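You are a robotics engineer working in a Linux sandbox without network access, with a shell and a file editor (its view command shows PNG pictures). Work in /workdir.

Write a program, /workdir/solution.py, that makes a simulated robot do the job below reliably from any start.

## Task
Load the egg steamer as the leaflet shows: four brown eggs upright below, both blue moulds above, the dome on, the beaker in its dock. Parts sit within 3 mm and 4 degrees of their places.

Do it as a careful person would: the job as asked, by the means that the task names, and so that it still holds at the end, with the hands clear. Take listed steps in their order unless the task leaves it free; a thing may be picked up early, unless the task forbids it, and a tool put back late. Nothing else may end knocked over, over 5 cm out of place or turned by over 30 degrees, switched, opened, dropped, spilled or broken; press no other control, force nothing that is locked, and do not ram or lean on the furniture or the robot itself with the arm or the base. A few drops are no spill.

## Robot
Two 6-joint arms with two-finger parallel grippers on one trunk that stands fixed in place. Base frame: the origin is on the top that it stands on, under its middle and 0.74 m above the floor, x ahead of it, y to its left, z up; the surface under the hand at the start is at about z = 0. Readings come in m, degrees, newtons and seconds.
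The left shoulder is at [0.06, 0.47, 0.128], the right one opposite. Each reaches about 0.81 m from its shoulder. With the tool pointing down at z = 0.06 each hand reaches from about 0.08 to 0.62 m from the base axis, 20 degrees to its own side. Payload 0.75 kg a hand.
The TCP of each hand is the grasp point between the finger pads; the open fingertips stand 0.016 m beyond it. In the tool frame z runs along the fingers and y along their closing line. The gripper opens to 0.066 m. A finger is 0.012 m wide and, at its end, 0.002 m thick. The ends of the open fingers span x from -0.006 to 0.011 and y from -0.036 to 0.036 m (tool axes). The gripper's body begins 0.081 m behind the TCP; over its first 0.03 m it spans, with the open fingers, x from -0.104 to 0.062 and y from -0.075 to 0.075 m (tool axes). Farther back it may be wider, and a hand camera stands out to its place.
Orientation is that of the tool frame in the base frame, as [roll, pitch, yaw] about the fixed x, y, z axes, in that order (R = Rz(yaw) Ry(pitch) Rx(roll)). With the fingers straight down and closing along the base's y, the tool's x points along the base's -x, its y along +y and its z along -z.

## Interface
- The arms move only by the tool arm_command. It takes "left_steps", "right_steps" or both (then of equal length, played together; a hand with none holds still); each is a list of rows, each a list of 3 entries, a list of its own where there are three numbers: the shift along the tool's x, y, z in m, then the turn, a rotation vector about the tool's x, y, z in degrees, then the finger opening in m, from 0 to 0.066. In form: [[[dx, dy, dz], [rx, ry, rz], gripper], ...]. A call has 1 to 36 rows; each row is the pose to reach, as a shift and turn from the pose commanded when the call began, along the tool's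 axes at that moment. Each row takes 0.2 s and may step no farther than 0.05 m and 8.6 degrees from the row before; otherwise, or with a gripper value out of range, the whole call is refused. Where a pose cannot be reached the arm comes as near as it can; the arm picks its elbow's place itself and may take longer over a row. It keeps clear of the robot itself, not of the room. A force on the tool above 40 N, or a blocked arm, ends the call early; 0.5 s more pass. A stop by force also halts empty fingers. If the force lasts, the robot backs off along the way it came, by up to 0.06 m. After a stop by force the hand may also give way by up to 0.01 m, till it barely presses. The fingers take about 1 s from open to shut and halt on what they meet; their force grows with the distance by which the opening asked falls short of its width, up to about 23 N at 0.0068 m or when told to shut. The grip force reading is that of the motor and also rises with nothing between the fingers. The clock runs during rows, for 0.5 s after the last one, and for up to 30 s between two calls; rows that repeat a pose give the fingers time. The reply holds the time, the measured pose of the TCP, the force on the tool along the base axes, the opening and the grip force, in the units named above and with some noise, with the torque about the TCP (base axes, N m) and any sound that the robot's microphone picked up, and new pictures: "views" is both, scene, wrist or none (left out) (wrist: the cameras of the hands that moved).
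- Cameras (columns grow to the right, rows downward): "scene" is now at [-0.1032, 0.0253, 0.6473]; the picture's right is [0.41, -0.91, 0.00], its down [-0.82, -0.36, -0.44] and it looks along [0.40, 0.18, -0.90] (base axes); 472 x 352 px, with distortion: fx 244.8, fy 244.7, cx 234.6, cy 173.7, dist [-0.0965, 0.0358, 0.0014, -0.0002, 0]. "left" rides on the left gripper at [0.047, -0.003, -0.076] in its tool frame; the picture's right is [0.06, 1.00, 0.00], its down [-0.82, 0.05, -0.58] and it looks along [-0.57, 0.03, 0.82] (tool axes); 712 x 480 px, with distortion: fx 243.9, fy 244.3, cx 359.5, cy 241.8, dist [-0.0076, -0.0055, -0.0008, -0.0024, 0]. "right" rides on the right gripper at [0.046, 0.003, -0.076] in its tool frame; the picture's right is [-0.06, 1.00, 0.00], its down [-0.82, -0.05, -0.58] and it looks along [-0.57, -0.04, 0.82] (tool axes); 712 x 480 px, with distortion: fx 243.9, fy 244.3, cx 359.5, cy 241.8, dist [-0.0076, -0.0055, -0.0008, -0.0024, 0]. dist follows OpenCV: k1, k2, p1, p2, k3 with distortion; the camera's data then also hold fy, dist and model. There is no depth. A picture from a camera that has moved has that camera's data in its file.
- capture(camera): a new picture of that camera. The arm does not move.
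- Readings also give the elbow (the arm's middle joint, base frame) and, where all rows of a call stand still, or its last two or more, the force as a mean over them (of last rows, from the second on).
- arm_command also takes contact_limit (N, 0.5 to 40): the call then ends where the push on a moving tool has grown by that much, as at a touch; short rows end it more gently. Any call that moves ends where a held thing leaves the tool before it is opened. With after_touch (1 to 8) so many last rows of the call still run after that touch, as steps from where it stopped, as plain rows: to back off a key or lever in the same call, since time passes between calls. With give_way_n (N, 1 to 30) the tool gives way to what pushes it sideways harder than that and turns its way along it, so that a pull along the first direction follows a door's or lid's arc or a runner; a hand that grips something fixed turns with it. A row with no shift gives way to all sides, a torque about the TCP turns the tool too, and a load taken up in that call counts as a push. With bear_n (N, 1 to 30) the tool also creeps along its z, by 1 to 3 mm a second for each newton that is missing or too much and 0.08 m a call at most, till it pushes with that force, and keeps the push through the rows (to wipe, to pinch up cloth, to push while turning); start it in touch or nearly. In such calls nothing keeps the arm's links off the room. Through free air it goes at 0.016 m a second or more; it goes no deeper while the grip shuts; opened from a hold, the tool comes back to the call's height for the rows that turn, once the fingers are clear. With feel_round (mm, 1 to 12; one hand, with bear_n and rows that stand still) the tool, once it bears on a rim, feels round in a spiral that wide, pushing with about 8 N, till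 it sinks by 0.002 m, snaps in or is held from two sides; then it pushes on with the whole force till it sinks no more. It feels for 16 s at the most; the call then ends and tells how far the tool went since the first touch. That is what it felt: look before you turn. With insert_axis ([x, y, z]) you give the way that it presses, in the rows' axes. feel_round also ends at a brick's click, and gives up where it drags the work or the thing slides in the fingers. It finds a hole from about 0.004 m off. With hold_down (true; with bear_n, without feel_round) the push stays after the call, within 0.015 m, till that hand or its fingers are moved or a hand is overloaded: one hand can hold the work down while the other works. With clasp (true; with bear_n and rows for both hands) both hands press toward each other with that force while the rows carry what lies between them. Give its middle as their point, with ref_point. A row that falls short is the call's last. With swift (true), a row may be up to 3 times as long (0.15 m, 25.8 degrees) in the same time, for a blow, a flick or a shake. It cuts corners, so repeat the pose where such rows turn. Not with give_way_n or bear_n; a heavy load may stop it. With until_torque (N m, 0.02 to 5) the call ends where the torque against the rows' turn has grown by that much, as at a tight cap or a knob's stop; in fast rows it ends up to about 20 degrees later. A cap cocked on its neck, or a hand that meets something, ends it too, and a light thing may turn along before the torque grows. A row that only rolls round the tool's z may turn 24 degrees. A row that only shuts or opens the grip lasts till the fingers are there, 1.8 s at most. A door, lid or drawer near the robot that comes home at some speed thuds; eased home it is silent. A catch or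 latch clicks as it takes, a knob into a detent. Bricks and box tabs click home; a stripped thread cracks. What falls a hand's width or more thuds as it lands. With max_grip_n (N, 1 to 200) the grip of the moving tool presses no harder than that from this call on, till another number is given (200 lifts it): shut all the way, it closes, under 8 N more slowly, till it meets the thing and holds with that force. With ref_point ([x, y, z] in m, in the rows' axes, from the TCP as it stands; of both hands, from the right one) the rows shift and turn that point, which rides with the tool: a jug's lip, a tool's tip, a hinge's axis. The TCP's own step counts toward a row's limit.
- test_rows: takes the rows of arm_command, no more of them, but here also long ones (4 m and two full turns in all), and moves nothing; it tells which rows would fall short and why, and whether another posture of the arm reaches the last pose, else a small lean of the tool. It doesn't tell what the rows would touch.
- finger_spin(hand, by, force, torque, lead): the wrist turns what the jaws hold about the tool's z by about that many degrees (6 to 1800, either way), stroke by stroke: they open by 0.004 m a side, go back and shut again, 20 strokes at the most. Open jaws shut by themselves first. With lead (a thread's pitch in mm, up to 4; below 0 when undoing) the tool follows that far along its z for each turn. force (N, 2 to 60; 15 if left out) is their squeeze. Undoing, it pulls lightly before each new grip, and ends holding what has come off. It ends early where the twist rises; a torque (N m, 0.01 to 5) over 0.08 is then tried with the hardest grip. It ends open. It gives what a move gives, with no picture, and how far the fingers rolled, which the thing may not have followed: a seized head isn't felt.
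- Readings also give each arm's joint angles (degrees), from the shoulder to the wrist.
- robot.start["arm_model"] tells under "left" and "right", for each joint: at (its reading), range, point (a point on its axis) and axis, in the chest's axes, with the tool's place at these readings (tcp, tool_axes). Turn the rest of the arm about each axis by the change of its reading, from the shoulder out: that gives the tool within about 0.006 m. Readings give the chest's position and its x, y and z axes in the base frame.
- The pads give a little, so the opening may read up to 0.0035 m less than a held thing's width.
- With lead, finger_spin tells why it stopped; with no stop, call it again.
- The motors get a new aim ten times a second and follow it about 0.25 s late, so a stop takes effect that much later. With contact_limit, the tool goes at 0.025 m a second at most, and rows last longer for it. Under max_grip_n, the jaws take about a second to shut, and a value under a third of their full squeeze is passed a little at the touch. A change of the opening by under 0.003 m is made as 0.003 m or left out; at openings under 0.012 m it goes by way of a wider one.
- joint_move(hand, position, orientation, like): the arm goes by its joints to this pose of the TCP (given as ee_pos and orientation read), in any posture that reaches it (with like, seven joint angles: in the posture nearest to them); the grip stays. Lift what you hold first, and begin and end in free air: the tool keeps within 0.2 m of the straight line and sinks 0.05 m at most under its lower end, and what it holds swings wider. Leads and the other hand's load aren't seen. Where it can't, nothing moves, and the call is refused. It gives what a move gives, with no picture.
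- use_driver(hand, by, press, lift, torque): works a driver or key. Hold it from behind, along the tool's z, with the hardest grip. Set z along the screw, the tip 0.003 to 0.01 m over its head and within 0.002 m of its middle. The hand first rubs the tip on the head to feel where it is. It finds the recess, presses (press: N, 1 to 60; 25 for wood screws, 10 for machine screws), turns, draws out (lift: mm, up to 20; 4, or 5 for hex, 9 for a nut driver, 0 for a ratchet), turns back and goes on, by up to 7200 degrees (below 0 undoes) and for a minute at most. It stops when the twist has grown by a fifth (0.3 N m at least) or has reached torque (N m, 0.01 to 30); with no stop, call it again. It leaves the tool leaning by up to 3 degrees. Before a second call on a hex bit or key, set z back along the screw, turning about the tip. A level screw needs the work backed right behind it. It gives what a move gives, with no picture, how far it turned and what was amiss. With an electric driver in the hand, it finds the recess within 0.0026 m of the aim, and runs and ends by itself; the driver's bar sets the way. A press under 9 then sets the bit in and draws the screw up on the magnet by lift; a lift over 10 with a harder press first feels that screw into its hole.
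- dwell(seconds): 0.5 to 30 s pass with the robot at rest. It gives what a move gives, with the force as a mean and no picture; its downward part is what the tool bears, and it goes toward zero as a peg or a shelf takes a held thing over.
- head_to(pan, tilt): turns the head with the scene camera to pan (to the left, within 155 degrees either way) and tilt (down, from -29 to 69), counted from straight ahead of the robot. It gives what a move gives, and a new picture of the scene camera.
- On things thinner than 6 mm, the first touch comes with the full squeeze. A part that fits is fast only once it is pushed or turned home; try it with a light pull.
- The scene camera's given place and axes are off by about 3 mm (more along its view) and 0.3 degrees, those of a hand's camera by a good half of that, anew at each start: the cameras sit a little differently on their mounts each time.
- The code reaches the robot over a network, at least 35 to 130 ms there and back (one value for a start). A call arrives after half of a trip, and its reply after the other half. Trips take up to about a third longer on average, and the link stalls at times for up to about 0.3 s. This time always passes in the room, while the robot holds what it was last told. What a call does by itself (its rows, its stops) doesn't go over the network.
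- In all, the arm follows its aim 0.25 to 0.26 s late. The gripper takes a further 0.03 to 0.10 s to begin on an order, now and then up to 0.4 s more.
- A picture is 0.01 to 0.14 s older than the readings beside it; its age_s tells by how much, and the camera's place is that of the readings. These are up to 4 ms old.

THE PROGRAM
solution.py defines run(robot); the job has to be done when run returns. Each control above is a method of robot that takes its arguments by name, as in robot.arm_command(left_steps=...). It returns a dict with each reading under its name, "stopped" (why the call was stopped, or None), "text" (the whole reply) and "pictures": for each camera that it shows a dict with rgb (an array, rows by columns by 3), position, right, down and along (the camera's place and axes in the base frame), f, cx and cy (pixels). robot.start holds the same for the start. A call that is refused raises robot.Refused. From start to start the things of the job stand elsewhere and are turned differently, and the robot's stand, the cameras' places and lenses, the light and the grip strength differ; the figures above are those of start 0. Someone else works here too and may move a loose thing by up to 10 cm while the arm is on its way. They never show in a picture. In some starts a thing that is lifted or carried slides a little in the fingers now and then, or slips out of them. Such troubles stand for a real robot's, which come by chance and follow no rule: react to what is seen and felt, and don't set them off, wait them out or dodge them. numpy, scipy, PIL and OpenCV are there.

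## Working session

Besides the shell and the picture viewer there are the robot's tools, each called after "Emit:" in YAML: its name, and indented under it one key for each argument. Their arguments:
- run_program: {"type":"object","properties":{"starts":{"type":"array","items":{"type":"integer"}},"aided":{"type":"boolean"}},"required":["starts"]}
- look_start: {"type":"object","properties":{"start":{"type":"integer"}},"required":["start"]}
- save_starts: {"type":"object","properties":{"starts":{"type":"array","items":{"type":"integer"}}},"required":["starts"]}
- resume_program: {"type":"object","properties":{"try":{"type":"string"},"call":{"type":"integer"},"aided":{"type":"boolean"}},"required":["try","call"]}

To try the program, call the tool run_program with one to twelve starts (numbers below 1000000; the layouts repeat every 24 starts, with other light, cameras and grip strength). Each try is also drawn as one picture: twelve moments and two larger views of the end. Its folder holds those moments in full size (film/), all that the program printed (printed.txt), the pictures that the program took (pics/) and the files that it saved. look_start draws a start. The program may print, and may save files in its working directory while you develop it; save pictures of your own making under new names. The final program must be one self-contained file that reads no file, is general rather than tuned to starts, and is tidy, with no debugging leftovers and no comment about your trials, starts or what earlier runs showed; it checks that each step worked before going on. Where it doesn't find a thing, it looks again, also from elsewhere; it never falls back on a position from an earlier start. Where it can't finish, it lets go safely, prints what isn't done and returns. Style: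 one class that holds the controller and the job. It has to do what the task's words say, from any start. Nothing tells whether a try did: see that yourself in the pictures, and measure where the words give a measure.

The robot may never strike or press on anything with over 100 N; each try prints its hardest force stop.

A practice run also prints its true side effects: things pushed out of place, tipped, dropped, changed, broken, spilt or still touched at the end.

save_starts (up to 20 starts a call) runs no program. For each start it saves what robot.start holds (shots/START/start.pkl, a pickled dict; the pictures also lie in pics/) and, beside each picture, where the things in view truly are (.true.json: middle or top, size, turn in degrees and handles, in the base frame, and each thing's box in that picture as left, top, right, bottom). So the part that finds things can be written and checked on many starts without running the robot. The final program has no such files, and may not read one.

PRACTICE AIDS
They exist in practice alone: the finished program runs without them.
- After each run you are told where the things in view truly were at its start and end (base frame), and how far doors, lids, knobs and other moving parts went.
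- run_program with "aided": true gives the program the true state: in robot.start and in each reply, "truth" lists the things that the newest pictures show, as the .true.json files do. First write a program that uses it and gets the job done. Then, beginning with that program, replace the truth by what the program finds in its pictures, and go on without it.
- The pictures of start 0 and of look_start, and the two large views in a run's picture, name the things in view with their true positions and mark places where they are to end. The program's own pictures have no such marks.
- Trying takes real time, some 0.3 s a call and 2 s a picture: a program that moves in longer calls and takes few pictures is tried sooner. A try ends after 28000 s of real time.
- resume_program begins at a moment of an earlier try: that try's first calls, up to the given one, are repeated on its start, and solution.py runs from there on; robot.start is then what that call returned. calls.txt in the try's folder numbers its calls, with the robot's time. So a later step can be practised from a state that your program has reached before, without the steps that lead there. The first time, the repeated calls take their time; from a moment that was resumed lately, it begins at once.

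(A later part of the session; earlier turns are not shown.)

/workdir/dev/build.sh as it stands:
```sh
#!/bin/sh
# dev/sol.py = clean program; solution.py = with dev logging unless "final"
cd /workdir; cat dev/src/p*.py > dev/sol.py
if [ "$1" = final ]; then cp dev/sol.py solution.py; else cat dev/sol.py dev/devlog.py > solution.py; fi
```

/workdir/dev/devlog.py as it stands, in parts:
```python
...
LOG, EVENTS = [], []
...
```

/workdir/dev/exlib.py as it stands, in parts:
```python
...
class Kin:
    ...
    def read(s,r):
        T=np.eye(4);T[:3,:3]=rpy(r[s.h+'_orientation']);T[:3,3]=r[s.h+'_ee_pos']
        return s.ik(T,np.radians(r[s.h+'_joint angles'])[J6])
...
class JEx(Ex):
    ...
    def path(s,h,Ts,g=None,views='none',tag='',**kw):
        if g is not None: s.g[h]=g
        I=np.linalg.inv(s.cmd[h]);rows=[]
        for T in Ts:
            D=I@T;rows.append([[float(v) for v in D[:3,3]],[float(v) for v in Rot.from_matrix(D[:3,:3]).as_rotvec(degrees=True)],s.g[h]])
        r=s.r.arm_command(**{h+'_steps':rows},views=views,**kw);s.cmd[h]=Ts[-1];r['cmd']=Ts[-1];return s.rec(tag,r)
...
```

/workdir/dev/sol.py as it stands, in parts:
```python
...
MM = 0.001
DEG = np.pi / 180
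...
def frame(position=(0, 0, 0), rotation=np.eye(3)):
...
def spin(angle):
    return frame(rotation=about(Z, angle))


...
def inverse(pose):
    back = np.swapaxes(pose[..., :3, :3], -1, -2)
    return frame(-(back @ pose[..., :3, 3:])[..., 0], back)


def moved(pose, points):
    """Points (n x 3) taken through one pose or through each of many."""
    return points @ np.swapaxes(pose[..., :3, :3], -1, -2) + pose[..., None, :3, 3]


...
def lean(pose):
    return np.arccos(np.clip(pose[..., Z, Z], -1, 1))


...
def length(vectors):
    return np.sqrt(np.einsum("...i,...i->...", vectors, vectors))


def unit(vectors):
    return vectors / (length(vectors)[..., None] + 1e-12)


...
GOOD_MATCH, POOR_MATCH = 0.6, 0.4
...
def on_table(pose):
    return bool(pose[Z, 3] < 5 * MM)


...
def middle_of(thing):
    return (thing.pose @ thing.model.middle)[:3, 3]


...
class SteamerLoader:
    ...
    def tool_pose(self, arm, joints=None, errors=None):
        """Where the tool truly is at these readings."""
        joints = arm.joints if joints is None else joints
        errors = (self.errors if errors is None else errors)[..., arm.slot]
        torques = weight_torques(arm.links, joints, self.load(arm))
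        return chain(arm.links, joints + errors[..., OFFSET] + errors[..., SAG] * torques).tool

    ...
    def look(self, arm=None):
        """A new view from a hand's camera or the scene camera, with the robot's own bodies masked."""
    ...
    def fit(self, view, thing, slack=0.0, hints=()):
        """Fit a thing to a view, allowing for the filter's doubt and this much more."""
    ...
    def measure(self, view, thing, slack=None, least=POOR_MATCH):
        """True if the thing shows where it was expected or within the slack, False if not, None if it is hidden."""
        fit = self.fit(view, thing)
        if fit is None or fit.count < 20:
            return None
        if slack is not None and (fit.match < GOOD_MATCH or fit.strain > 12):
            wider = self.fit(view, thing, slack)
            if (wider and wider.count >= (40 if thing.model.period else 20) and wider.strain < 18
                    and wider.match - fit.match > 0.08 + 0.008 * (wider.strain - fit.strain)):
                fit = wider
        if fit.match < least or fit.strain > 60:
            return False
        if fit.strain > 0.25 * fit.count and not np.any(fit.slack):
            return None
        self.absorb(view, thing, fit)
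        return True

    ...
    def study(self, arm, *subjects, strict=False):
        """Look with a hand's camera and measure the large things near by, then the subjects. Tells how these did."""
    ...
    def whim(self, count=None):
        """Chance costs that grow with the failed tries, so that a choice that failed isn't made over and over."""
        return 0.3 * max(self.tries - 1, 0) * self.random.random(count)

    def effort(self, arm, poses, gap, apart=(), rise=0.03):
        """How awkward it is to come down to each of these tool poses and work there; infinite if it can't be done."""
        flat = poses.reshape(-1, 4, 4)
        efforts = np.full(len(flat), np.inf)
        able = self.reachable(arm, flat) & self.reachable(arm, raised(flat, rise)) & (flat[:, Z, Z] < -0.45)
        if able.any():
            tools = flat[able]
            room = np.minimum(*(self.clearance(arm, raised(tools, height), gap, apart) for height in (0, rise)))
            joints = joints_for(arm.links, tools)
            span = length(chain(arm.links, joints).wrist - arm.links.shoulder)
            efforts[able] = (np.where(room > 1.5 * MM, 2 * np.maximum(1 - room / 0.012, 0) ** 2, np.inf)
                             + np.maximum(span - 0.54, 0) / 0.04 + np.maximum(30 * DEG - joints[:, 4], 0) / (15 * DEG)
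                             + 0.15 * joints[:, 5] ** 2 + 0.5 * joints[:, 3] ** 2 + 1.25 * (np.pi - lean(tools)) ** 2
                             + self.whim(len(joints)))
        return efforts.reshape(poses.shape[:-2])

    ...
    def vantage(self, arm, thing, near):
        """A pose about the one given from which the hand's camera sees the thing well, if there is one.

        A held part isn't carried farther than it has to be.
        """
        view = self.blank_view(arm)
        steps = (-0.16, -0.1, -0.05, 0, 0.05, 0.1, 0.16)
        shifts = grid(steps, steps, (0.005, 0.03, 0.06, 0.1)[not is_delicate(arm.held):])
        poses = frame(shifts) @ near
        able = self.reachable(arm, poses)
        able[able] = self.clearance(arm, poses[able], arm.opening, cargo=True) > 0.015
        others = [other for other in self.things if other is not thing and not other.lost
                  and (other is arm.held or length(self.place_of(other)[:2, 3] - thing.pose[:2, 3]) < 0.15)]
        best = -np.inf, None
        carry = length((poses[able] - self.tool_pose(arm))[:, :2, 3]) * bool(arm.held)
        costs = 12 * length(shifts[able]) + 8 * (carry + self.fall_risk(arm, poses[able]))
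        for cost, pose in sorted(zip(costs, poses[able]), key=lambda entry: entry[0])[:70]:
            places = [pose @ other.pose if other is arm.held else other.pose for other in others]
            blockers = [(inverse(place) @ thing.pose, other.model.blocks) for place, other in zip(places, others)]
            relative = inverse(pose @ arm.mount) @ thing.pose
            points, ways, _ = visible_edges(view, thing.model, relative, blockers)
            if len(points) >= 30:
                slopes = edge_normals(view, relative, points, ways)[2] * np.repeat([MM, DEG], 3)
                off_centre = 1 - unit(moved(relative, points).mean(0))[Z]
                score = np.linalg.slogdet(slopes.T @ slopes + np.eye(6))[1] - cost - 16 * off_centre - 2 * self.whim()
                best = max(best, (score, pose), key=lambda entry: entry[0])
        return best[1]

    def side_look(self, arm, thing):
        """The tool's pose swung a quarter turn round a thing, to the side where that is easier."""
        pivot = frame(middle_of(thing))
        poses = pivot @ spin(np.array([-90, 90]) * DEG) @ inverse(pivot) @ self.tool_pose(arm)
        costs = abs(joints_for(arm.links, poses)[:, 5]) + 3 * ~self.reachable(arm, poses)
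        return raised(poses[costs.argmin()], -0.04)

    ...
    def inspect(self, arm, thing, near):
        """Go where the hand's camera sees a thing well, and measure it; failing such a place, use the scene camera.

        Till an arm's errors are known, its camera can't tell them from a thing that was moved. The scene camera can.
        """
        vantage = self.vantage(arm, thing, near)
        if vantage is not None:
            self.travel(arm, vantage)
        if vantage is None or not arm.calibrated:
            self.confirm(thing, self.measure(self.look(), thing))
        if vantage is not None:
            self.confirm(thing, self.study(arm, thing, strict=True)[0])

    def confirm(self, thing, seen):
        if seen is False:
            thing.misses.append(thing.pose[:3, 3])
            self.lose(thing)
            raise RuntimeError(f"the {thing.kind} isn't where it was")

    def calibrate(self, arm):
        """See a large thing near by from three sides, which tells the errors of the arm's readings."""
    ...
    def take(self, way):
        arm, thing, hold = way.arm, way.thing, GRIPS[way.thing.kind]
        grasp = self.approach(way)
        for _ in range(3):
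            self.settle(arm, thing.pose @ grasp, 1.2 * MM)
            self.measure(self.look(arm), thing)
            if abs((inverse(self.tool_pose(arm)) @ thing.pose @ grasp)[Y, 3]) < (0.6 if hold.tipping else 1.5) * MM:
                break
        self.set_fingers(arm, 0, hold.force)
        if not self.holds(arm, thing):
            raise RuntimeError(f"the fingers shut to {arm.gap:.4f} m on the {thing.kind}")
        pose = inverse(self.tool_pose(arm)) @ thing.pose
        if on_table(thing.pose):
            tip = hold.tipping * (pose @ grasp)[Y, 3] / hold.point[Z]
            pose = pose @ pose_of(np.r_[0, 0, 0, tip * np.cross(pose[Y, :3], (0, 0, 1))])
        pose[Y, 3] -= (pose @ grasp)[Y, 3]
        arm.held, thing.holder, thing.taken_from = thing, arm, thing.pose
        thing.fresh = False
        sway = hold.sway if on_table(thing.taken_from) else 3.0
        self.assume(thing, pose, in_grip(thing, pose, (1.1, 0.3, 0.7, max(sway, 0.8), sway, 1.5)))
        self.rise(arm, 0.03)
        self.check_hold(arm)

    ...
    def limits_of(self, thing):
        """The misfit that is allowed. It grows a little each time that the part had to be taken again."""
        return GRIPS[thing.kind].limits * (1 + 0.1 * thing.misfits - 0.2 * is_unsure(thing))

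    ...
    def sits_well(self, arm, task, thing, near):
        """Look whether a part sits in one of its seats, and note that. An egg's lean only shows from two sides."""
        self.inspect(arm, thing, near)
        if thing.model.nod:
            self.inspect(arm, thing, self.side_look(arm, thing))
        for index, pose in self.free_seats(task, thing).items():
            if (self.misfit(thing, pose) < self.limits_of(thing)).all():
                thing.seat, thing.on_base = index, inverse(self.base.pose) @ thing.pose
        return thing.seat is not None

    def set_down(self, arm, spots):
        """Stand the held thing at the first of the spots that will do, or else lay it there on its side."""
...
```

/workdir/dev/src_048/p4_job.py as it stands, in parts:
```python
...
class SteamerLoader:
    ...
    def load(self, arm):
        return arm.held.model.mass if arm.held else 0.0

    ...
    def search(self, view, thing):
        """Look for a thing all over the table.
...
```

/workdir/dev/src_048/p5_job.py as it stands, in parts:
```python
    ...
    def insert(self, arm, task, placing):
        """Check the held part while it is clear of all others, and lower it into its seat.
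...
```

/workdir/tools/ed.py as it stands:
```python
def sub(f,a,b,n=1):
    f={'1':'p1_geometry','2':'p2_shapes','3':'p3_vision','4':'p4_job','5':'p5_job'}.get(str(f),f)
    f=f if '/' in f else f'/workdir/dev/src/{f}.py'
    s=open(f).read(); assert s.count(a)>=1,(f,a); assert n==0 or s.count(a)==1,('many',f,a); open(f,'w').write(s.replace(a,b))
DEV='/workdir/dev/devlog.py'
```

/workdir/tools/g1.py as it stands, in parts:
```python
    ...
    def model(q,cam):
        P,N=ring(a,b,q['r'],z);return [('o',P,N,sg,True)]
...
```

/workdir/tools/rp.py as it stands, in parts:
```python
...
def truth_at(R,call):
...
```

```bash
cd /workdir; sed -n 286,312p runs/044_start98/trace.txt | cut -c1-190; grep -n "HOOKS" runs/044_start98/*.py 2>/dev/null | head -2; python3 - <<'E'
import sys; sys.path.insert(0,'/workdir/tools')
from rp import *
R=load('044_start98')
for k in range(168,190):
    T=truth_at(R,k)
    print(k,R.LOG[k][0],[(np.round(np.array(e['centre'])*1e3).tolist(),e['tilt']) for e in T['egg'] if e['centre'][2]>0.05], 'truth' in R.LOG[k][2] and len(R.LOG[k][2]['truth']))
E
```

```text
[171 t283] CHOOSE tier left 1.24 cpu 0.1
[172 t287]   move l [409.2 -71.  126.5] miss [-0.1 -0.2  0.2] [0.  0.2 0.1] F [1.3, -2.0, 3.4]
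[173 t287] VOTE tier 92 -> 92 [139. -29.] False
[173 t287]    see l tier True n286 m0.89 s3 [-0.5  0.8  1.8 -0.2  0.1 -0.3] | true [411. -72.  45.] tilt 0 est-true [-1.3 -0.7 -0.5]
[174 t289]   move l [408.7 -71.  121.5] miss [ 1.   0.5 -0.1] [0.2 0.  0.1] F [4.2, -5.8, -0.4]
[175 t289]    see l tier True n281 m0.87 s1 [ 0.4  0.   0.6 -0.1 -0.  -0.1] | true [411. -72.  45.] tilt 0 est-true [-1.4 -0.6 -0.5]
[175 t289] TAKE left tier [409.6 -72.6   0. ] joints [-57.   43.   57.   -0.7  50.    1.2] lean 30
[176 t291]   move l [408.6 -70.9  81.5] miss [ 0.6  0.4 -0.1] [ 0.1  0.2 -0. ] F [0.1, -2.6, 2.1]
[177 t291]    see l tier True n190 m0.75 s3 [ 0.8 -0.1  0.3 -0.   0.  -0. ] | true [411. -72.  45.] tilt 0 est-true [-1.5 -0.4 -0.5]
[178 t293]   fingers (0, 200) gap 0.013 25.7
[179 t294]   move l [409.7 -70.9 110.8] miss [-0.3 -0.3 -0.9] [ 0.3  0.2 -0.2] F [1.0, -1.2, -5.3]
[180 t294]    see l tier* True n165 m0.78 s0 [ 0.2 -0.   0.2 -0.3  0.3 -0.1] | true [412. -72.  74.] tilt 0 est-true [-2.1 -0.5  0.7]
[180 t294] PUT left tier 0 0.0 0 effort 0.42 joints [-39.4   3.5 109.2 -15.9  40.4  31.1]
[181 t299]   move l [432.9 319.4 171.6] miss [  -7.5 -137.6   40.1] [-0.2 -0.   0.8] F [-2.2, 0.8, -0.7]
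[181 t299] TROUBLE the left arm was stopped: stopped in row 14 (left hand): the held thing left the tool; the commanded pose is now the measured one
[182 t300]   fingers (0.014,) gap 0.014 0.1
[183 t300]    see S base True n197 m0.77 s1 [-1.8  3.9 -4.5  0.6  0.3  0. ] 
[183 t300]    see S holder True n126 m0.91 s1 [ 2.6  0.  -4.9 -0.2  0.6  0.1] 
[183 t300] search S tier False [426.  181.  131.5] 90 [0.13, 0.12, 0.12]
[184 t307]   move l [250.  469.9 270. ] miss [-0.1 -0.8 -0. ] [0.2 0.2 0.1] F [3.5, 0.1, 3.0]
[185 t307]    see S base True n198 m0.78 s2 [-1.6  3.9 -4.1  0.7  0.3 -0.1] 
[185 t307]    see S holder True n126 m0.91 s1 [ 2.6 -0.  -4.8 -0.1  0.6  0.1] 
[185 t307] search S tier False [426.  181.  131.5] 90 [0.13, 0.12, 0.11]
[186 t313]   move l [403.6 158.9 240. ] miss [-0.2  0.5 -1.7] [ 0.1  0.2 -0. ] F [8.1, -7.9, 3.9]
[187 t313]    see l base True n280 m0.82 s1 [ 0.6 -0.  -1.3  0.1  0.1  0. ] 
[187 t313]    see l dome True n102 m0.74 s7 [-0.9  2.   2.1  0.6 -0.1  0.5] | true [388. 519.  34.] tilt 0 est-true [-5.5 -0.4 -0.5]
[187 t313] search l tier False [426.  180.9 131.5] 90 [0.11, 0.09, 0.08]
2034:DROP, STOP = {}, None   # HOOKS
168 capture [([358.0, 193.0, 67.0], 0), ([418.0, 192.0, 66.0], 0), ([357.0, 125.0, 67.0], 1), ([417.0, 124.0, 67.0], 1)] 16
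169 arm_command [([358.0, 193.0, 67.0], 0), ([418.0, 192.0, 66.0], 0), ([357.0, 125.0, 67.0], 1), ([417.0, 124.0, 67.0], 1)] 16
170 capture [([358.0, 193.0, 67.0], 0), ([418.0, 192.0, 66.0], 0), ([357.0, 125.0, 67.0], 1), ([417.0, 124.0, 67.0], 1)] 16
171 capture [([358.0, 193.0, 67.0], 0), ([418.0, 192.0, 66.0], 0), ([357.0, 125.0, 67.0], 1), ([417.0, 124.0, 67.0], 1)] 16
172 arm_command [([358.0, 193.0, 67.0], 0), ([418.0, 192.0, 66.0], 0), ([357.0, 125.0, 67.0], 1), ([417.0, 124.0, 67.0], 1)] 16
173 capture [([358.0, 193.0, 67.0], 0), ([418.0, 192.0, 66.0], 0), ([357.0, 125.0, 67.0], 1), ([417.0, 124.0, 67.0], 1)] 16
174 arm_command [([358.0, 193.0, 67.0], 0), ([418.0, 192.0, 66.0], 0), ([357.0, 125.0, 67.0], 1), ([417.0, 124.0, 67.0], 1)] 16
175 capture [([358.0, 193.0, 67.0], 0), ([418.0, 192.0, 66.0], 0), ([357.0, 125.0, 67.0], 1), ([417.0, 124.0, 67.0], 1)] 16
176 arm_command [([358.0, 193.0, 67.0], 0), ([418.0, 192.0, 66.0], 0), ([357.0, 125.0, 67.0], 1), ([417.0, 124.0, 67.0], 1)] 16
177 capture [([358.0, 193.0, 67.0], 0), ([418.0, 192.0, 66.0], 0), ([357.0, 125.0, 67.0], 1), ([417.0, 124.0, 67.0], 1)] 16
178 arm_command [([358.0, 193.0, 67.0], 0), ([418.0, 192.0, 66.0], 0), ([357.0, 125.0, 67.0], 1), ([417.0, 124.0, 67.0], 1)] 16
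179 arm_command [([358.0, 193.0, 67.0], 0), ([418.0, 192.0, 66.0], 0), ([357.0, 125.0, 67.0], 1), ([417.0, 124.0, 67.0], 1)] 16
180 capture [([358.0, 193.0, 67.0], 0), ([418.0, 192.0, 66.0], 0), ([357.0, 125.0, 67.0], 1), ([417.0, 124.0, 67.0], 1)] 16
181 arm_command [([358.0, 195.0, 67.0], 1), ([418.0, 192.0, 66.0], 0), ([355.0, 127.0, 67.0], 8), ([416.0, 125.0, 67.0], 1)] 16
182 arm_command [([358.0, 195.0, 67.0], 1), ([418.0, 192.0, 66.0], 0), ([355.0, 127.0, 67.0], 8), ([416.0, 125.0, 67.0], 1)] 16
183 capture [([358.0, 195.0, 67.0], 1), ([418.0, 193.0, 66.0], 1), ([355.0, 127.0, 67.0], 8), ([416.0, 125.0, 67.0], 1)] 16
184 arm_command [([358.0, 195.0, 67.0], 1), ([418.0, 193.0, 66.0], 1), ([355.0, 127.0, 67.0], 8), ([416.0, 125.0, 67.0], 1)] 16
185 capture [([358.0, 195.0, 67.0], 1), ([418.0, 193.0, 66.0], 1), ([355.0, 127.0, 67.0], 8), ([416.0, 125.0, 67.0], 1)] 16
186 arm_command [([358.0, 195.0, 67.0], 1), ([418.0, 193.0, 66.0], 1), ([355.0, 127.0, 67.0], 8), ([416.0, 125.0, 67.0], 1)] 16
187 capture [([358.0, 195.0, 67.0], 1), ([418.0, 193.0, 66.0], 1), ([355.0, 127.0, 67.0], 8), ([416.0, 125.0, 67.0], 1)] 16
188 arm_command [([358.0, 195.0, 67.0], 1), ([418.0, 193.0, 66.0], 1), ([355.0, 127.0, 67.0], 8), ([416.0, 125.0, 67.0], 1)] 16
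189 capture [([358.0, 195.0, 67.0], 1), ([418.0, 193.0, 66.0], 1), ([355.0, 127.0, 67.0], 8), ([416.0, 125.0, 67.0], 1)] 16
```

```bash
cd /workdir; cat > /tmp/s56.py <<'E'
import glob,re,collections,sys
C=collections.Counter()
for d in sorted(sum((glob.glob('/workdir/runs/'+p+'*') for p in sys.argv[1:]),[])):
    tr=open(d+'/trace.txt').read().splitlines()
    for i,l in enumerate(tr):
        m=re.search(r'^\[(\d+).*MISFIT (\w+) ',l)
        if not m: continue
        res=None
        for p in tr[i-1:max(i-6,0):-1]:
            if not p.startswith('['+m[1]+' '): break
            q=re.search(r'see \w '+m[2]+r' (\w+) (.*?)\[',p)
            if q: res=q;break
        C[m[2],res and res[1]]+=1
        if not res or res[1]!='True': print(d[14:],m[1],m[2],res and res[0][:60])
print(sorted(C.items(),key=str))
E
python3 /tmp/s56.py 047 048 037 038 | tail -30
```

```text
037_start64 263 egg None
038_start64 81 egg None
048_start82 133 egg see l egg None n40 m0.97 s11 [
[(('beaker', 'True'), 28), (('dome', 'True'), 28), (('egg', 'None'), 1), (('egg', 'True'), 161), (('egg', None), 2), (('mould', 'True'), 61), (('pan', 'True'), 30), (('rack', 'True'), 35), (('tier', 'True'), 28)]
```

```bash
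cd /workdir; grep -h "TAKE" runs/04[78]*/trace.txt runs/03[78]*/trace.txt | sed 's/.*TAKE //' | python3 -c "
import sys,re
rows=[]
for l in sys.stdin:
    m=re.search(r'(\w+) (\w+) \[(.*?)\] joints \[(.*?)\]',l)
    j=list(map(float,m[4].split()));rows.append((j[2],l.strip()))
rows.sort(reverse=True)
for r in rows[:14]: print(r[1])
"; grep -n "TAKE.*pan" -A14 runs/048_start102/trace.txt | cut -c1-150 | head -40
```

```text
37:[18 t52] TAKE left pan [189.5 329.    0. ] joints [-33.3 -26.3 157.4   0.   48.9 -40. ] lean 0
38-[19 t54]   move l [182.4 389.7  26.5] miss [-1.4  1.3 25.2] [0.1 0.1 0.1] F [0.3, -0.3, 4.3]
39-[20 t54]   move l [182.4 389.7  26.5] miss [-1.5  1.4 24.8] [0.1 0.2 0.1] F [-0.1, 0.0, 2.4]
40-[21 t55]   move l [182.4 389.7  26.5] miss [-1.6  1.5 24.7] [0.1 0.2 0.1] F [-0.8, 0.2, 2.0]
41-[22 t55]    see l pan True n140 m0.81 s2 [ 0.  -0.5 -0.2  0.   0.2  0.1] | true [192. 330.  10.] tilt 0 est-true [-2.3 -0.8 -0.5]
42-[23 t56]   move l [182.6 390.   26.5] miss [-1.9  1.5 24.5] [0.2 0.2 0.1] F [0.1, -0.5, 2.2]
43-[24 t57]   move l [182.6 390.   26.5] miss [-1.9  1.6 24.4] [0.3 0.2 0.1] F [-0.3, 0.2, 1.8]
44-[25 t58]   move l [182.6 390.   26.5] miss [-2.   1.6 24.4] [0.3 0.2 0.1] F [-0.2, 0.1, 2.4]
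45-[26 t58]    see l pan True n140 m0.83 s1 [ 0.  -0.1 -0.2  0.   0.2  0. ] | true [192. 330.  10.] tilt 0 est-true [-2.2 -0.8 -0.5]
46-[27 t58]   move l [182.7 390.   26.5] miss [-2.   1.7 24.3] [0.3 0.2 0.1] F [-0.1, 0.4, 2.2]
47-[28 t59]   move l [182.7 390.   26.5] miss [-2.   1.7 24.2] [0.3 0.3 0.1] F [-0.2, 0.7, 1.8]
48-[29 t60]   move l [182.7 390.   26.5] miss [-2.1  1.7 24.2] [0.3 0.3 0.1] F [-0.3, 0.1, 1.5]
49-[30 t60]    see l pan True n141 m0.80 s0 [ 0.  -0.1 -0.1  0.   0.1  0. ] | true [192. 330.  10.] tilt 0 est-true [-2.2 -0.7 -0.5]
50-[31 t61]   fingers (0, 200) gap 0.0 25.8
51-[31 t61] TROUBLE the fingers shut to 0.0000 m on the pan
--
62:[38 t71] TAKE left pan [190.5 329.4   0. ] joints [-33.  -26.2 157.3  -0.   48.9 -39.7] lean 0
63-[39 t72]   move l [183.4 390.1  26.5] miss [-1.6  0.3 24.7] [ 0.3  0.2 -0. ] F [2.3, -0.8, 2.2]
64-[40 t73]   move l [183.4 390.1  26.5] miss [-2.   0.6 24.4] [ 0.4  0.2 -0. ] F [2.5, -1.2, 1.1]
65-[41 t74]   move l [183.4 390.1  26.5] miss [-2.1  0.6 24.3] [ 0.4  0.3 -0. ] F [2.2, -2.0, 0.6]
66-[42 t74]    see l pan True n141 m0.64 s2 [ 0.2  0.  -0.3  0.2  0.  -0.2] | true [192. 330.  10.] tilt 0 est-true [-1.5 -0.6 -0.5]
67-[43 t75]   fingers (0, 200) gap 0.0 25.5
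68-[43 t75] TROUBLE the fingers shut to 0.0000 m on the pan
69-[44 t77]   fingers (0.014,) gap 0.014 0.0
70-[45 t78]   move l [191.2 384.8  95.8] miss [-0.6  0.6  1.6] [-0.2 -0.   0. ] F [0.2, 0.1, -3.5]
71-[46 t78]    see S base True n267 m0.83 s1 [-0.6  1.9 -2.   0.6  0.2 -0.1] 
72-[46 t78]    see S holder True n81 m0.95 s0 [-0.6 -2.3 -4.4  0.3  0.4 -0.2] 
73-[46 t78]    see S dome None n15 m0.99 s0 [ 1.8 -0.6 -1.8 -0.2  0.1  0.3] | true [350. 506.  34.] tilt 0 est-true [-2.   0.2 -0.5]
74-[46 t78] CHOOSE pan left 2.24 cpu 0.0
75-[47 t82]   move l [183.4 290.2  71.5] miss [0.1 0.7 0.1] [-0.1 -0.2 -0. ] F [0.4, -0.3, 2.9]
76-[48 t82]    see l pan True n118 m0.79 s1 [ 0.   0.2 -0.3 -0.  -0.2  0.1] | true [192. 330.  10.] tilt 0 est-true [-1.6 -0.5 -0.5]
--
79:[50 t87] TAKE left pan [190.5 329.5  -0. ] joints [-35.9  -9.  142.7   0.   46.3  47.4] lean 0
80-[51 t89]   move l [245.3 335.9  26.5] miss [-0.9  0.8 -0.5] [ 0.2  0.1 -0.1] F [1.5, -1.1, 1.6]
81-[52 t89]    see l pan True n103 m0.67 s2 [ 0.  -0.4  0.1 -0.4 -0.   0.3] | true [192. 330.  10.] tilt 0 est-true [-1.5 -0.3 -0.5]
82-[53 t90]   fingers (0, 200) gap 0.0021 33.1
83-[54 t92]   move l [243.8 336.8  55.1] miss [-0.4 -0.5 -1.2] [ 0. -0. -0.] F [0.7, -0.4, -4.7]
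84-[55 t92]    see l pan* True n76 m0.79 s6 [-0.   0.  -1.5  1.4  0.1  0.3] | true [191. 330.  38.] tilt 0 est-true [-2.4  0.1 -0.8]
85-[55 t92] PUT left pan 0 0.015 0 effort 2.1 joints [-40.5  23.9  87.4   1.1  68.2  49.5]
86-[56 t95]   move l [250.1 175.9 106.4] miss [0.1 0.4 0.3] [-0.1 -0.1  0.1] F [-2.8, 4.0, -1.6]Traceback (most recent call last):
  File "<string>", line 6, in <module>
    j=list(map(float,m[4].split()));rows.append((j[2],l.strip()))
                     ~^^^
TypeError: 'NoneType' object is not subscriptable
```

```bash
cd /workdir; cat runs/04[4678]*/trace.txt runs/03[78]*/trace.txt | python3 -c "
import sys,re
rows=[]
for l in sys.stdin:
    m=re.search(r'(TAKE|PUT) .* joints \[(.*?)\]',l)
    if not m: continue
    j=list(map(float,m[2].split()));rows.append((j[2],l.strip()))
rows.sort(reverse=True)
for r in rows[:14]: print(r[1][:120])
print(len(rows))
"; python3 - <<'E'
import sys; sys.path.insert(0,'/workdir/tools')
from rp import *
R=load('048_start102')
print(R.LOG[19][2]['text'][:900]); print(R.LOG[19][2]['left_joint angles'])
print([j['range'] for j in R.LOG[0][2]['arm_model']['left']['joints']] if 'joints' in R.LOG[0][2]['arm_model']['left'] else R.LOG[0][2]['arm_model']['left'])
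E
```

```text
[246 t501] TAKE left egg [232.7 351.5  18.1] joints [-68.4 -24.9 161.9  40.5  43.7 -77.5] lean 27
[18 t51] TAKE left pan [187.  332.4  -0. ] joints [-32.8 -27.4 158.1  -0.   49.3 -39.6] lean 0
[92 t155] TAKE left egg [241.4 509.   29.8] joints [  9.4 -28.7 157.8   3.   46.7  -3.9] lean 5
[18 t52] TAKE left pan [189.5 329.    0. ] joints [-33.3 -26.3 157.4   0.   48.9 -40. ] lean 0
[38 t71] TAKE left pan [190.5 329.4   0. ] joints [-33.  -26.2 157.3  -0.   48.9 -39.7] lean 0
[363 t659] TAKE left mould [149.3 298.8  17.3] joints [-59.1 -26.8 157.2  -2.9  44.   11. ] lean 6
[377 t704] TAKE left mould [109.3 328.8   0. ] joints [-70.7 -26.9 156.2   0.   50.7   4.5] lean 0
[212 t344] TAKE left mould [109.8 328.1   0. ] joints [-70.7 -26.7 156.1   0.   50.6   4.9] lean 0
[201 t326] TAKE left mould [111.  328.8   0. ] joints [-70.2 -26.7 156.1   0.   50.6   4.3] lean 0
[19 t58] TAKE left pan [244.3 405.1   0. ] joints [ -4.4 -24.4 156.1  -0.   48.3 -34.2] lean 0
[19 t52] TAKE left pan [218.8 441.7   0. ] joints [ 11.9 -23.5 155.4  -0.   48.1   8.3] lean 0
[237 t372] TAKE left mould [111.5 323.2  -0. ] joints [-70.6 -25.4 155.2   0.   50.3   4.2] lean 0
[227 t358] TAKE left mould [114.1 324.5   0. ] joints [-69.6 -25.5 155.2   0.   50.4   5.6] lean 0
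[14 t36] TAKE left pan [229.3 438.2   0. ] joints [ 10.2 -22.7 154.9  -0.   47.7   0.2] lean 0
1177
t: 53.6
left_ee_pos: [0.1844, 0.3919, 0.0508]
left_orientation: [179.4, 1.4, -177.5]
left_force: [0.3, -0.3, 4.3]
left_torque: [0.08, 0.16, 0.03]
left_finger_gap: 0.0129
left_finger_force: 0.0
left_joint angles: [33.8, -31.7, 0.0, 154.8, -1.5, 56.1, 37.1]
left_elbow: [-0.0291, 0.5289, 0.415]
left hand out of reach, approached as far as the arm can: row 3 (row 3: the arm would meet the robot's body; short by 0.011 m and 0.0 degrees)
right_ee_pos: [0.2475, -0.4703, 0.2684]
right_orientation: [-180.0, -0.2, 179.9]
right_force: [0.7, 0.3, -0.5]
right_torque: [-0.01, 0.01, -0.03]
right_finger_gap: 0.0659
right_finger_force: 0.2
right_joint angles: [-0.1, -31.7, 0.0, 111.4, 0.0, 100.5, 0.0]
right_elbow: [-0.0469, -0.47, 0.4141]
left joints allow a turn about the tool's z of: [60.0, 0.0]
chest position: [-0.0, 0.0002, 0.128]
chest axes: [[1.0, 0.0, 0.0], [0.0, 1.0, 0.0], [0.0, 0.0, 1.0]]
head p
[33.8, -31.7, 0.0, 154.8, -1.5, 56.1, 37.1]
{'at': [40.16, 5.11, 0.0, 84.0, -0.02, 91.76, 39.93], 'range': [[-175.0, 175.0], [-104.0, 70.0], [0.0, 0.0], [2.0, 178.0], [-175.0, 175.0], [-105.0, 126.0], [-175.0, 175.0]], 'point': [[0.06, 0.47, -0.048], [0.06, 0.47, 0.0], [0.06, 0.47, 0.0], [0.1258, 0.4145, 0.2935], [0.2786, 0.2855, 0.2966], [0.355, 0.2211, 0.2982], [0.3538, 0.2221, 0.1934]], 'axis': [[0.0, 0.0, -1.0], [0.6449, 0.7642, 0.0], [0.0, 0.0, 0.0], [0.6449, 0.7642, 0.0], [-0.7642, 0.6448, -0.0155], [0.6449, 0.7642, 0.0003], [0.0115, -0.0101, 0.9999]], 'slides': [False, False, False, False, False, False, False], 'tcp': [0.3528, 0.2231, 0.0985], 'tool_axes': [[-0.9999, 0.0032, 0.0108], [0.0033, 0.9999, 0.0101], [-0.0107, 0.0101, -0.9999]]}
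```

```bash
cd /workdir; cat > /tmp/e60.py <<'E'
import sys; sys.path.insert(0,'/workdir/tools')
from ed import *
sub(4,'''        if slack is not None and (fit.match < GOOD_MATCH or fit.strain > 12):
''','''        bearable = 12 if thing.holder else min(0.25 * fit.count, 12)
        if slack is not None and (fit.match < GOOD_MATCH or fit.strain > bearable):
''')
sub(4,'''                             + 0.15 * joints[:, 5] ** 2 + 0.5 * joints[:, 3] ** 2 + 1.25 * (np.pi - lean(tools)) ** 2
                             + self.whim(len(joints)))
''','''                             + 0.15 * joints[:, 5] ** 2 + 0.5 * joints[:, 3] ** 2 + 1.25 * (np.pi - lean(tools)) ** 2
                             + np.maximum(joints[:, 2] - 145 * DEG, 0) / (10 * DEG) + self.whim(len(joints)))
''')
sub(5,'''        A held part isn't carried farther than it has to be.
''','''        A held part isn't carried farther than it has to be. An egg's lean doesn't show from along its axis.
''')
sub(5,'''                off_centre = 1 - unit(moved(relative, points).mean(0))[Z]
                score = np.linalg.slogdet(slopes.T @ slopes + np.eye(6))[1] - cost - 16 * off_centre - 2 * self.whim()
''','''                sight = unit(moved(relative, points).mean(0))
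                if thing.model.nod and not on_table(thing.pose):
                    cost += 35 * max(abs(sight @ relative[:3, Z]) - 0.83, 0)
                score = np.linalg.slogdet(slopes.T @ slopes + np.eye(6))[1] - cost + 16 * sight[Z] - 2 * self.whim()
''')
sub(5,'''    def side_look(self, arm, thing):
        """The tool's pose swung a quarter turn round a thing, to the side where that is easier."""
        pivot = frame(middle_of(thing))
        poses = pivot @ spin(np.array([-90, 90]) * DEG) @ inverse(pivot) @ self.tool_pose(arm)
''','''    def side_look(self, arm, thing, angle):
        """The tool's pose swung round a thing, to the side where that is easier."""
        pivot = frame(middle_of(thing))
        poses = pivot @ spin(np.array([-angle, angle])) @ inverse(pivot) @ self.tool_pose(arm)
''')
sub(5,'''        Till an arm's errors are known, its camera can't tell them from a thing that was moved. The scene camera can.
        """
''','''        Till an arm's errors are known, its camera can't tell them from a thing that was moved. The scene camera can.
        Tells whether the hand's camera has seen it.
        """
''')
sub(5,'''        if vantage is not None:
            self.confirm(thing, self.study(arm, thing, strict=True)[0])

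''','''        return vantage is not None and self.confirm(thing, self.study(arm, thing, strict=True)[0])

''')
sub(5,'''            raise RuntimeError(f"the {thing.kind} isn't where it was")
''','''            raise RuntimeError(f"the {thing.kind} isn't where it was")
        return bool(seen)
''')
sub(5,'''        """Look whether a part sits in one of its seats, and note that. An egg's lean only shows from two sides."""
        self.inspect(arm, thing, near)
        if thing.model.nod:
            self.inspect(arm, thing, self.side_look(arm, thing))
''','''        """Look whether a part sits in one of its seats, and note that.

        An egg's lean only shows from two sides. If it is near its limit, it is looked at from two more.
        """
        looks = int(self.inspect(arm, thing, near))
        for angle in np.array([90, 135, 90, 45]) * DEG:
            close_call = abs(lean(thing.pose) - self.limits_of(thing)[2]) < 1.4 * DEG
            if looks < ((4 if close_call else 2) if thing.model.nod else 1):
                looks += self.inspect(arm, thing, self.side_look(arm, thing, angle))
''')
sub(5,'''            self.measure(self.look(arm), thing)
            if abs((inverse(self.tool_pose(arm)) @ thing.pose @ grasp)[Y, 3]) < (0.6 if hold.tipping else 1.5) * MM:
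                break
''','''            self.measure(self.look(arm), thing)
            miss = (inverse(self.tool_pose(arm)) @ thing.pose @ grasp)[:3, 3]
            if abs(miss[Y]) < (0.6 if hold.tipping else 1.5) * MM:
                break
        if length(miss) > 6 * MM:
            raise RuntimeError(f"the {arm.name} hand doesn't get to the {thing.kind}")
''')
E
python3 /tmp/e60.py && dev/build.sh && awk 'length($0)>120' dev/sol.py; cat tools/mock.py | head -70; sed -n 90,150p dev/devlog.py
```

```text
"""mock.py [shift] starts... : planner only, ideal arms, true poses"""
from dv import *
import sol,os
sol.LAG*=0
class Bot:
    class Refused(Exception): pass
    def __init__(s,n):
        s.start=pickle.load(open(f'/workdir/shots/{n}/start.pkl','rb'));s.r=dict(s.start);s.rows=s.calls=s.pics=0
    def pose(s,a): return frame(s.r[a+'_ee_pos'],Rotation.from_euler('xyz',s.r[a+'_orientation'],degrees=True).as_matrix())
    def arm_command(s,**k):
        for a in('left','right'):
            if a+'_steps' in k:
                R=k[a+'_steps'];T=np.array([np.zeros(6)]+[np.r_[r[0],np.array(r[1])*DEG] for r in R]);P=s.pose(a)@pose_of(T);d=twist_of(inverse(P[:-1])@P[1:])
                assert length(d[:,:3]).max()<.05 and length(d[:,3:]).max()<8.6*DEG and length(np.diff(T[:,:3],axis=0)).max()<.05
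                if length(np.diff(T[:,3:],axis=0)).max()>8.6*DEG: s.rv=length(np.diff(T[:,3:],axis=0)).max()/DEG
                s.r[a+'_ee_pos']=P[-1,:3,3];s.r[a+'_orientation']=Rotation.from_matrix(P[-1,:3,:3]).as_euler('xyz',degrees=True);s.r[a+'_finger_gap']=R[-1][2] or s.width;s.rows+=len(R);s.calls+=1
        return {**s.r,'stopped':None}
class Mock(SteamerLoader):
    def look(s,arm=None):
        s.robot.pics+=1
        if not hasattr(s,'sv'): p=s.robot.start['pictures']['scene'];s.sv=view_of(p);s.sv.arm=None;s.sv.as_read=camera_as_read(p)
        return s.sv
    def learn_lag(s,*a): pass
    def measure(s,*a): return True
    def settle_turn(s,v,t): t.fresh=False
    def search(s,v,t):
        for i,(k,P) in enumerate(s.T):
            if k==t.kind: s.assume(t,P,spread(1,1));del s.T[i];return
    def approach(s,w):
        arm,t=w.arm,w.thing;g=super().approach(w)
        s.robot.width=GRIPS[t.kind].width;s.out.append(f"{t.kind}{'R'*(arm.name=='right')}{round(180-lean(t.pose@g)/DEG) or ''}{'L'*bool(lean(t.pose)>1)}");return g
    def settle_stance(s,*a): pass
    def lose(s,t): pass
    def put_in(s,arm,task,p):
        i=p.goal;s.drop=i.drop
        if i.slant: s.out[-1]+=f's{i.slant/DEG:.0f}'
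        if task.kind=='beaker': s.out[-1]+=f'd{i.drop*1e3:.0f}'
        if p.effort>1.5: s.out[-1]+=f'({p.effort:.1f})'
        super().put_in(arm,task,p)
    def vantage(s,*a):
        v=super().vantage(*a)
        if v is None: s.out.append('(nv)')
        return v
    def touch_down(s,arm,goal):
        if not s.__dict__.pop('drop',0): goal=raised(goal,GRIPS[arm.held.kind].press)
        return super().touch_down(arm,goal)
    def set_down(s,*a): s.out[-1]+='>';super().set_down(*a)
    def route(s,arm,goal):
        p=super().route(arm,goal);c=s.clearance(arm,p,max(arm.gap,arm.opening),cargo=True)
        if c.min()<min(.004,c[0]-.001,c[-1]-.001): s.out.append(f'!room{c.min()*1e3:.0f}')
        if arm.held and arm.held.kind=='egg':
            q=np.concatenate([[s.tool_pose(arm)],p]);s.risk=getattr(s,'risk',0)+1e3*length(np.diff(q[:,:3,3],axis=0))@(s.fall_risk(arm,p)>.6)
        s.top=max(s.top,p[:,2,3].max() if arm.held else 0)
        return p
    def attempt(s,f,*a):
        try: f(*a);return True
        except RuntimeError as e:
            if s.out[-1:]!=[f'[{e}]']: s.out.append(f'[{e}]')
            return False
def truth(n):
    T={}
    for c in('scene','left','right'):
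        for t in (lambda j:j if isinstance(j,list) else j['things'])(json.load(open(f'/workdir/shots/{n}/pics/000_{c}.true.json'))): T[t['name'],tuple(t['centre'])]=t
    T=list(T.values());o=true_things(T)
    for t in T:
        if t['name']=='leaflet' and t['centre'][1]>-.1: o.append(('leaflet',frame([*t['centre'][:2],0],about(Z,(t['yaw']+90)*DEG))@frame((-.0965,0,0))))
    return o
def one(n):
    j=Mock(Bot(n));j.T=truth(n);j.out=[];j.top=0;t=time.time();note=''
    miss=[k for k,(c,_) in SOUGHT.items() if sum(x[0]==k for x in j.T)<c]
        s.say('TOUCH', round(r / MM, 1))
        return r

    def attempt(s, action, *a):
        def traced(*a):
            try:
                action(*a)
            except Exception as e:
                s.say('TROUBLE', e)
                raise
        return super().attempt(traced, *a)

    def choose(s, task):
        t = time.process_time()
        w = super().choose(task)
        s.say('CHOOSE', task.kind, w.arm.name, round(w.effort, 2), 'cpu', round(time.process_time() - t, 1))
        return w

    def follow(s, arm, path, *a, **k):
        before = arm.joints, arm.aim, arm.lag.copy()
        try:
            super().follow(arm, path, *a, **k)
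        finally:
            T = s.tool_pose(arm)
            EVENTS.append(dict(ev='move', call=len(LOG) - 1, arm=arm.name, before=before, joints=arm.joints, aim=arm.aim, goal=path[-1], got=T, load=s.load(arm), a=a, k=k,
                               want=s.readings_for(arm, path[-1])))
            s.say('  move', arm.name[0], path[-1][:3, 3] * 1e3, 'miss', (T[:3, 3] - path[-1][:3, 3]) * 1e3, twist_of(T @ inverse(path[-1]))[3:] / DEG, 'F', LOG[-1][2].get(arm.name + '_force'))

    def set_fingers(s, arm, *a, **k):
        super().set_fingers(arm, *a, **k)
        s.say('  fingers', a, 'gap', arm.gap, LOG[-1][2][arm.name + '_finger_force'])

    def approach(s, way):
        arm, thing = way.arm, way.thing
        grasp = super().approach(way)
        T = thing.pose @ grasp
        s.say('TAKE', arm.name, thing.kind, thing.pose[:3, 3] * 1e3, 'joints', joints_for(arm.links, T) / DEG, 'lean', round(180 - lean(T) / DEG))
        return grasp

    def lead_in(s, arm, entry):
        r = super().lead_in(arm, entry)
        s.say('LEAD', r, s.truth(arm.held))
        return r

    def insert(s, arm, task, placing):
        super().insert(arm, task, placing)
        thing, host, hold = arm.held, s.host_of(task), GRIPS[task.kind]
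        rg = np.random.default_rng(SEED)
        if DROP.get('knock') == task.kind and len(s.free_seats(task, thing)) == 1:
            DROP['knock'] = None
            s.rise(arm, 0.012)
            way = host.pose[:3, :3] @ np.array([np.sign(task.seats[placing.goal.seat][0, 3]), 0.3 * (SEED % 3 - 1), 0])
            s.glide(arm, frame(unit(way) * 0.024 + (0, 0, 0.002)) @ s.tool_pose(arm))
            s.cheat = placing.goal.seat
            s.say('KNOCK TAKE')
        for k in range(DROP.get('re' + task.kind, 0)):
            seat = host.pose @ task.seats[0]
            turn = heading(inverse(seat) @ s.place_of(thing))
            turn -= wrapped(turn, np.pi)
            s.glide(arm, raised(seat @ spin(turn), task.entry + 0.012) @ inverse(thing.pose))
            s.check_hold(arm, host)
```

```bash
cd /workdir; time python3 tools/mock.py 0 6 12 18 2>&1 | cut -c1-220 | tail
```

```text
0  pan(1.8) rack egg egg egg egg12 tier10 mould mould dome beaker30d0  risk 129 rows 1245 top0.24 37s 
6  pan(1.9) rack egg egg egg12 egg tier40 mould12 mould dome beaker20d12  risk 137 rows 1236 top0.24 31s 
12  pan(1.9) rack egg egg egg egg24 tier30 mould mould dome beaker30d6(2.9)  risk 222 rows 1261 top0.25 33s 
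18  pan(1.9) rack egg egg egg egg tier10 mould mould12 dome beaker30d0  risk 207 rows 1213 top0.25 37s 
real	1m15.335s
user	2m16.079s
sys	0m1.837s
```

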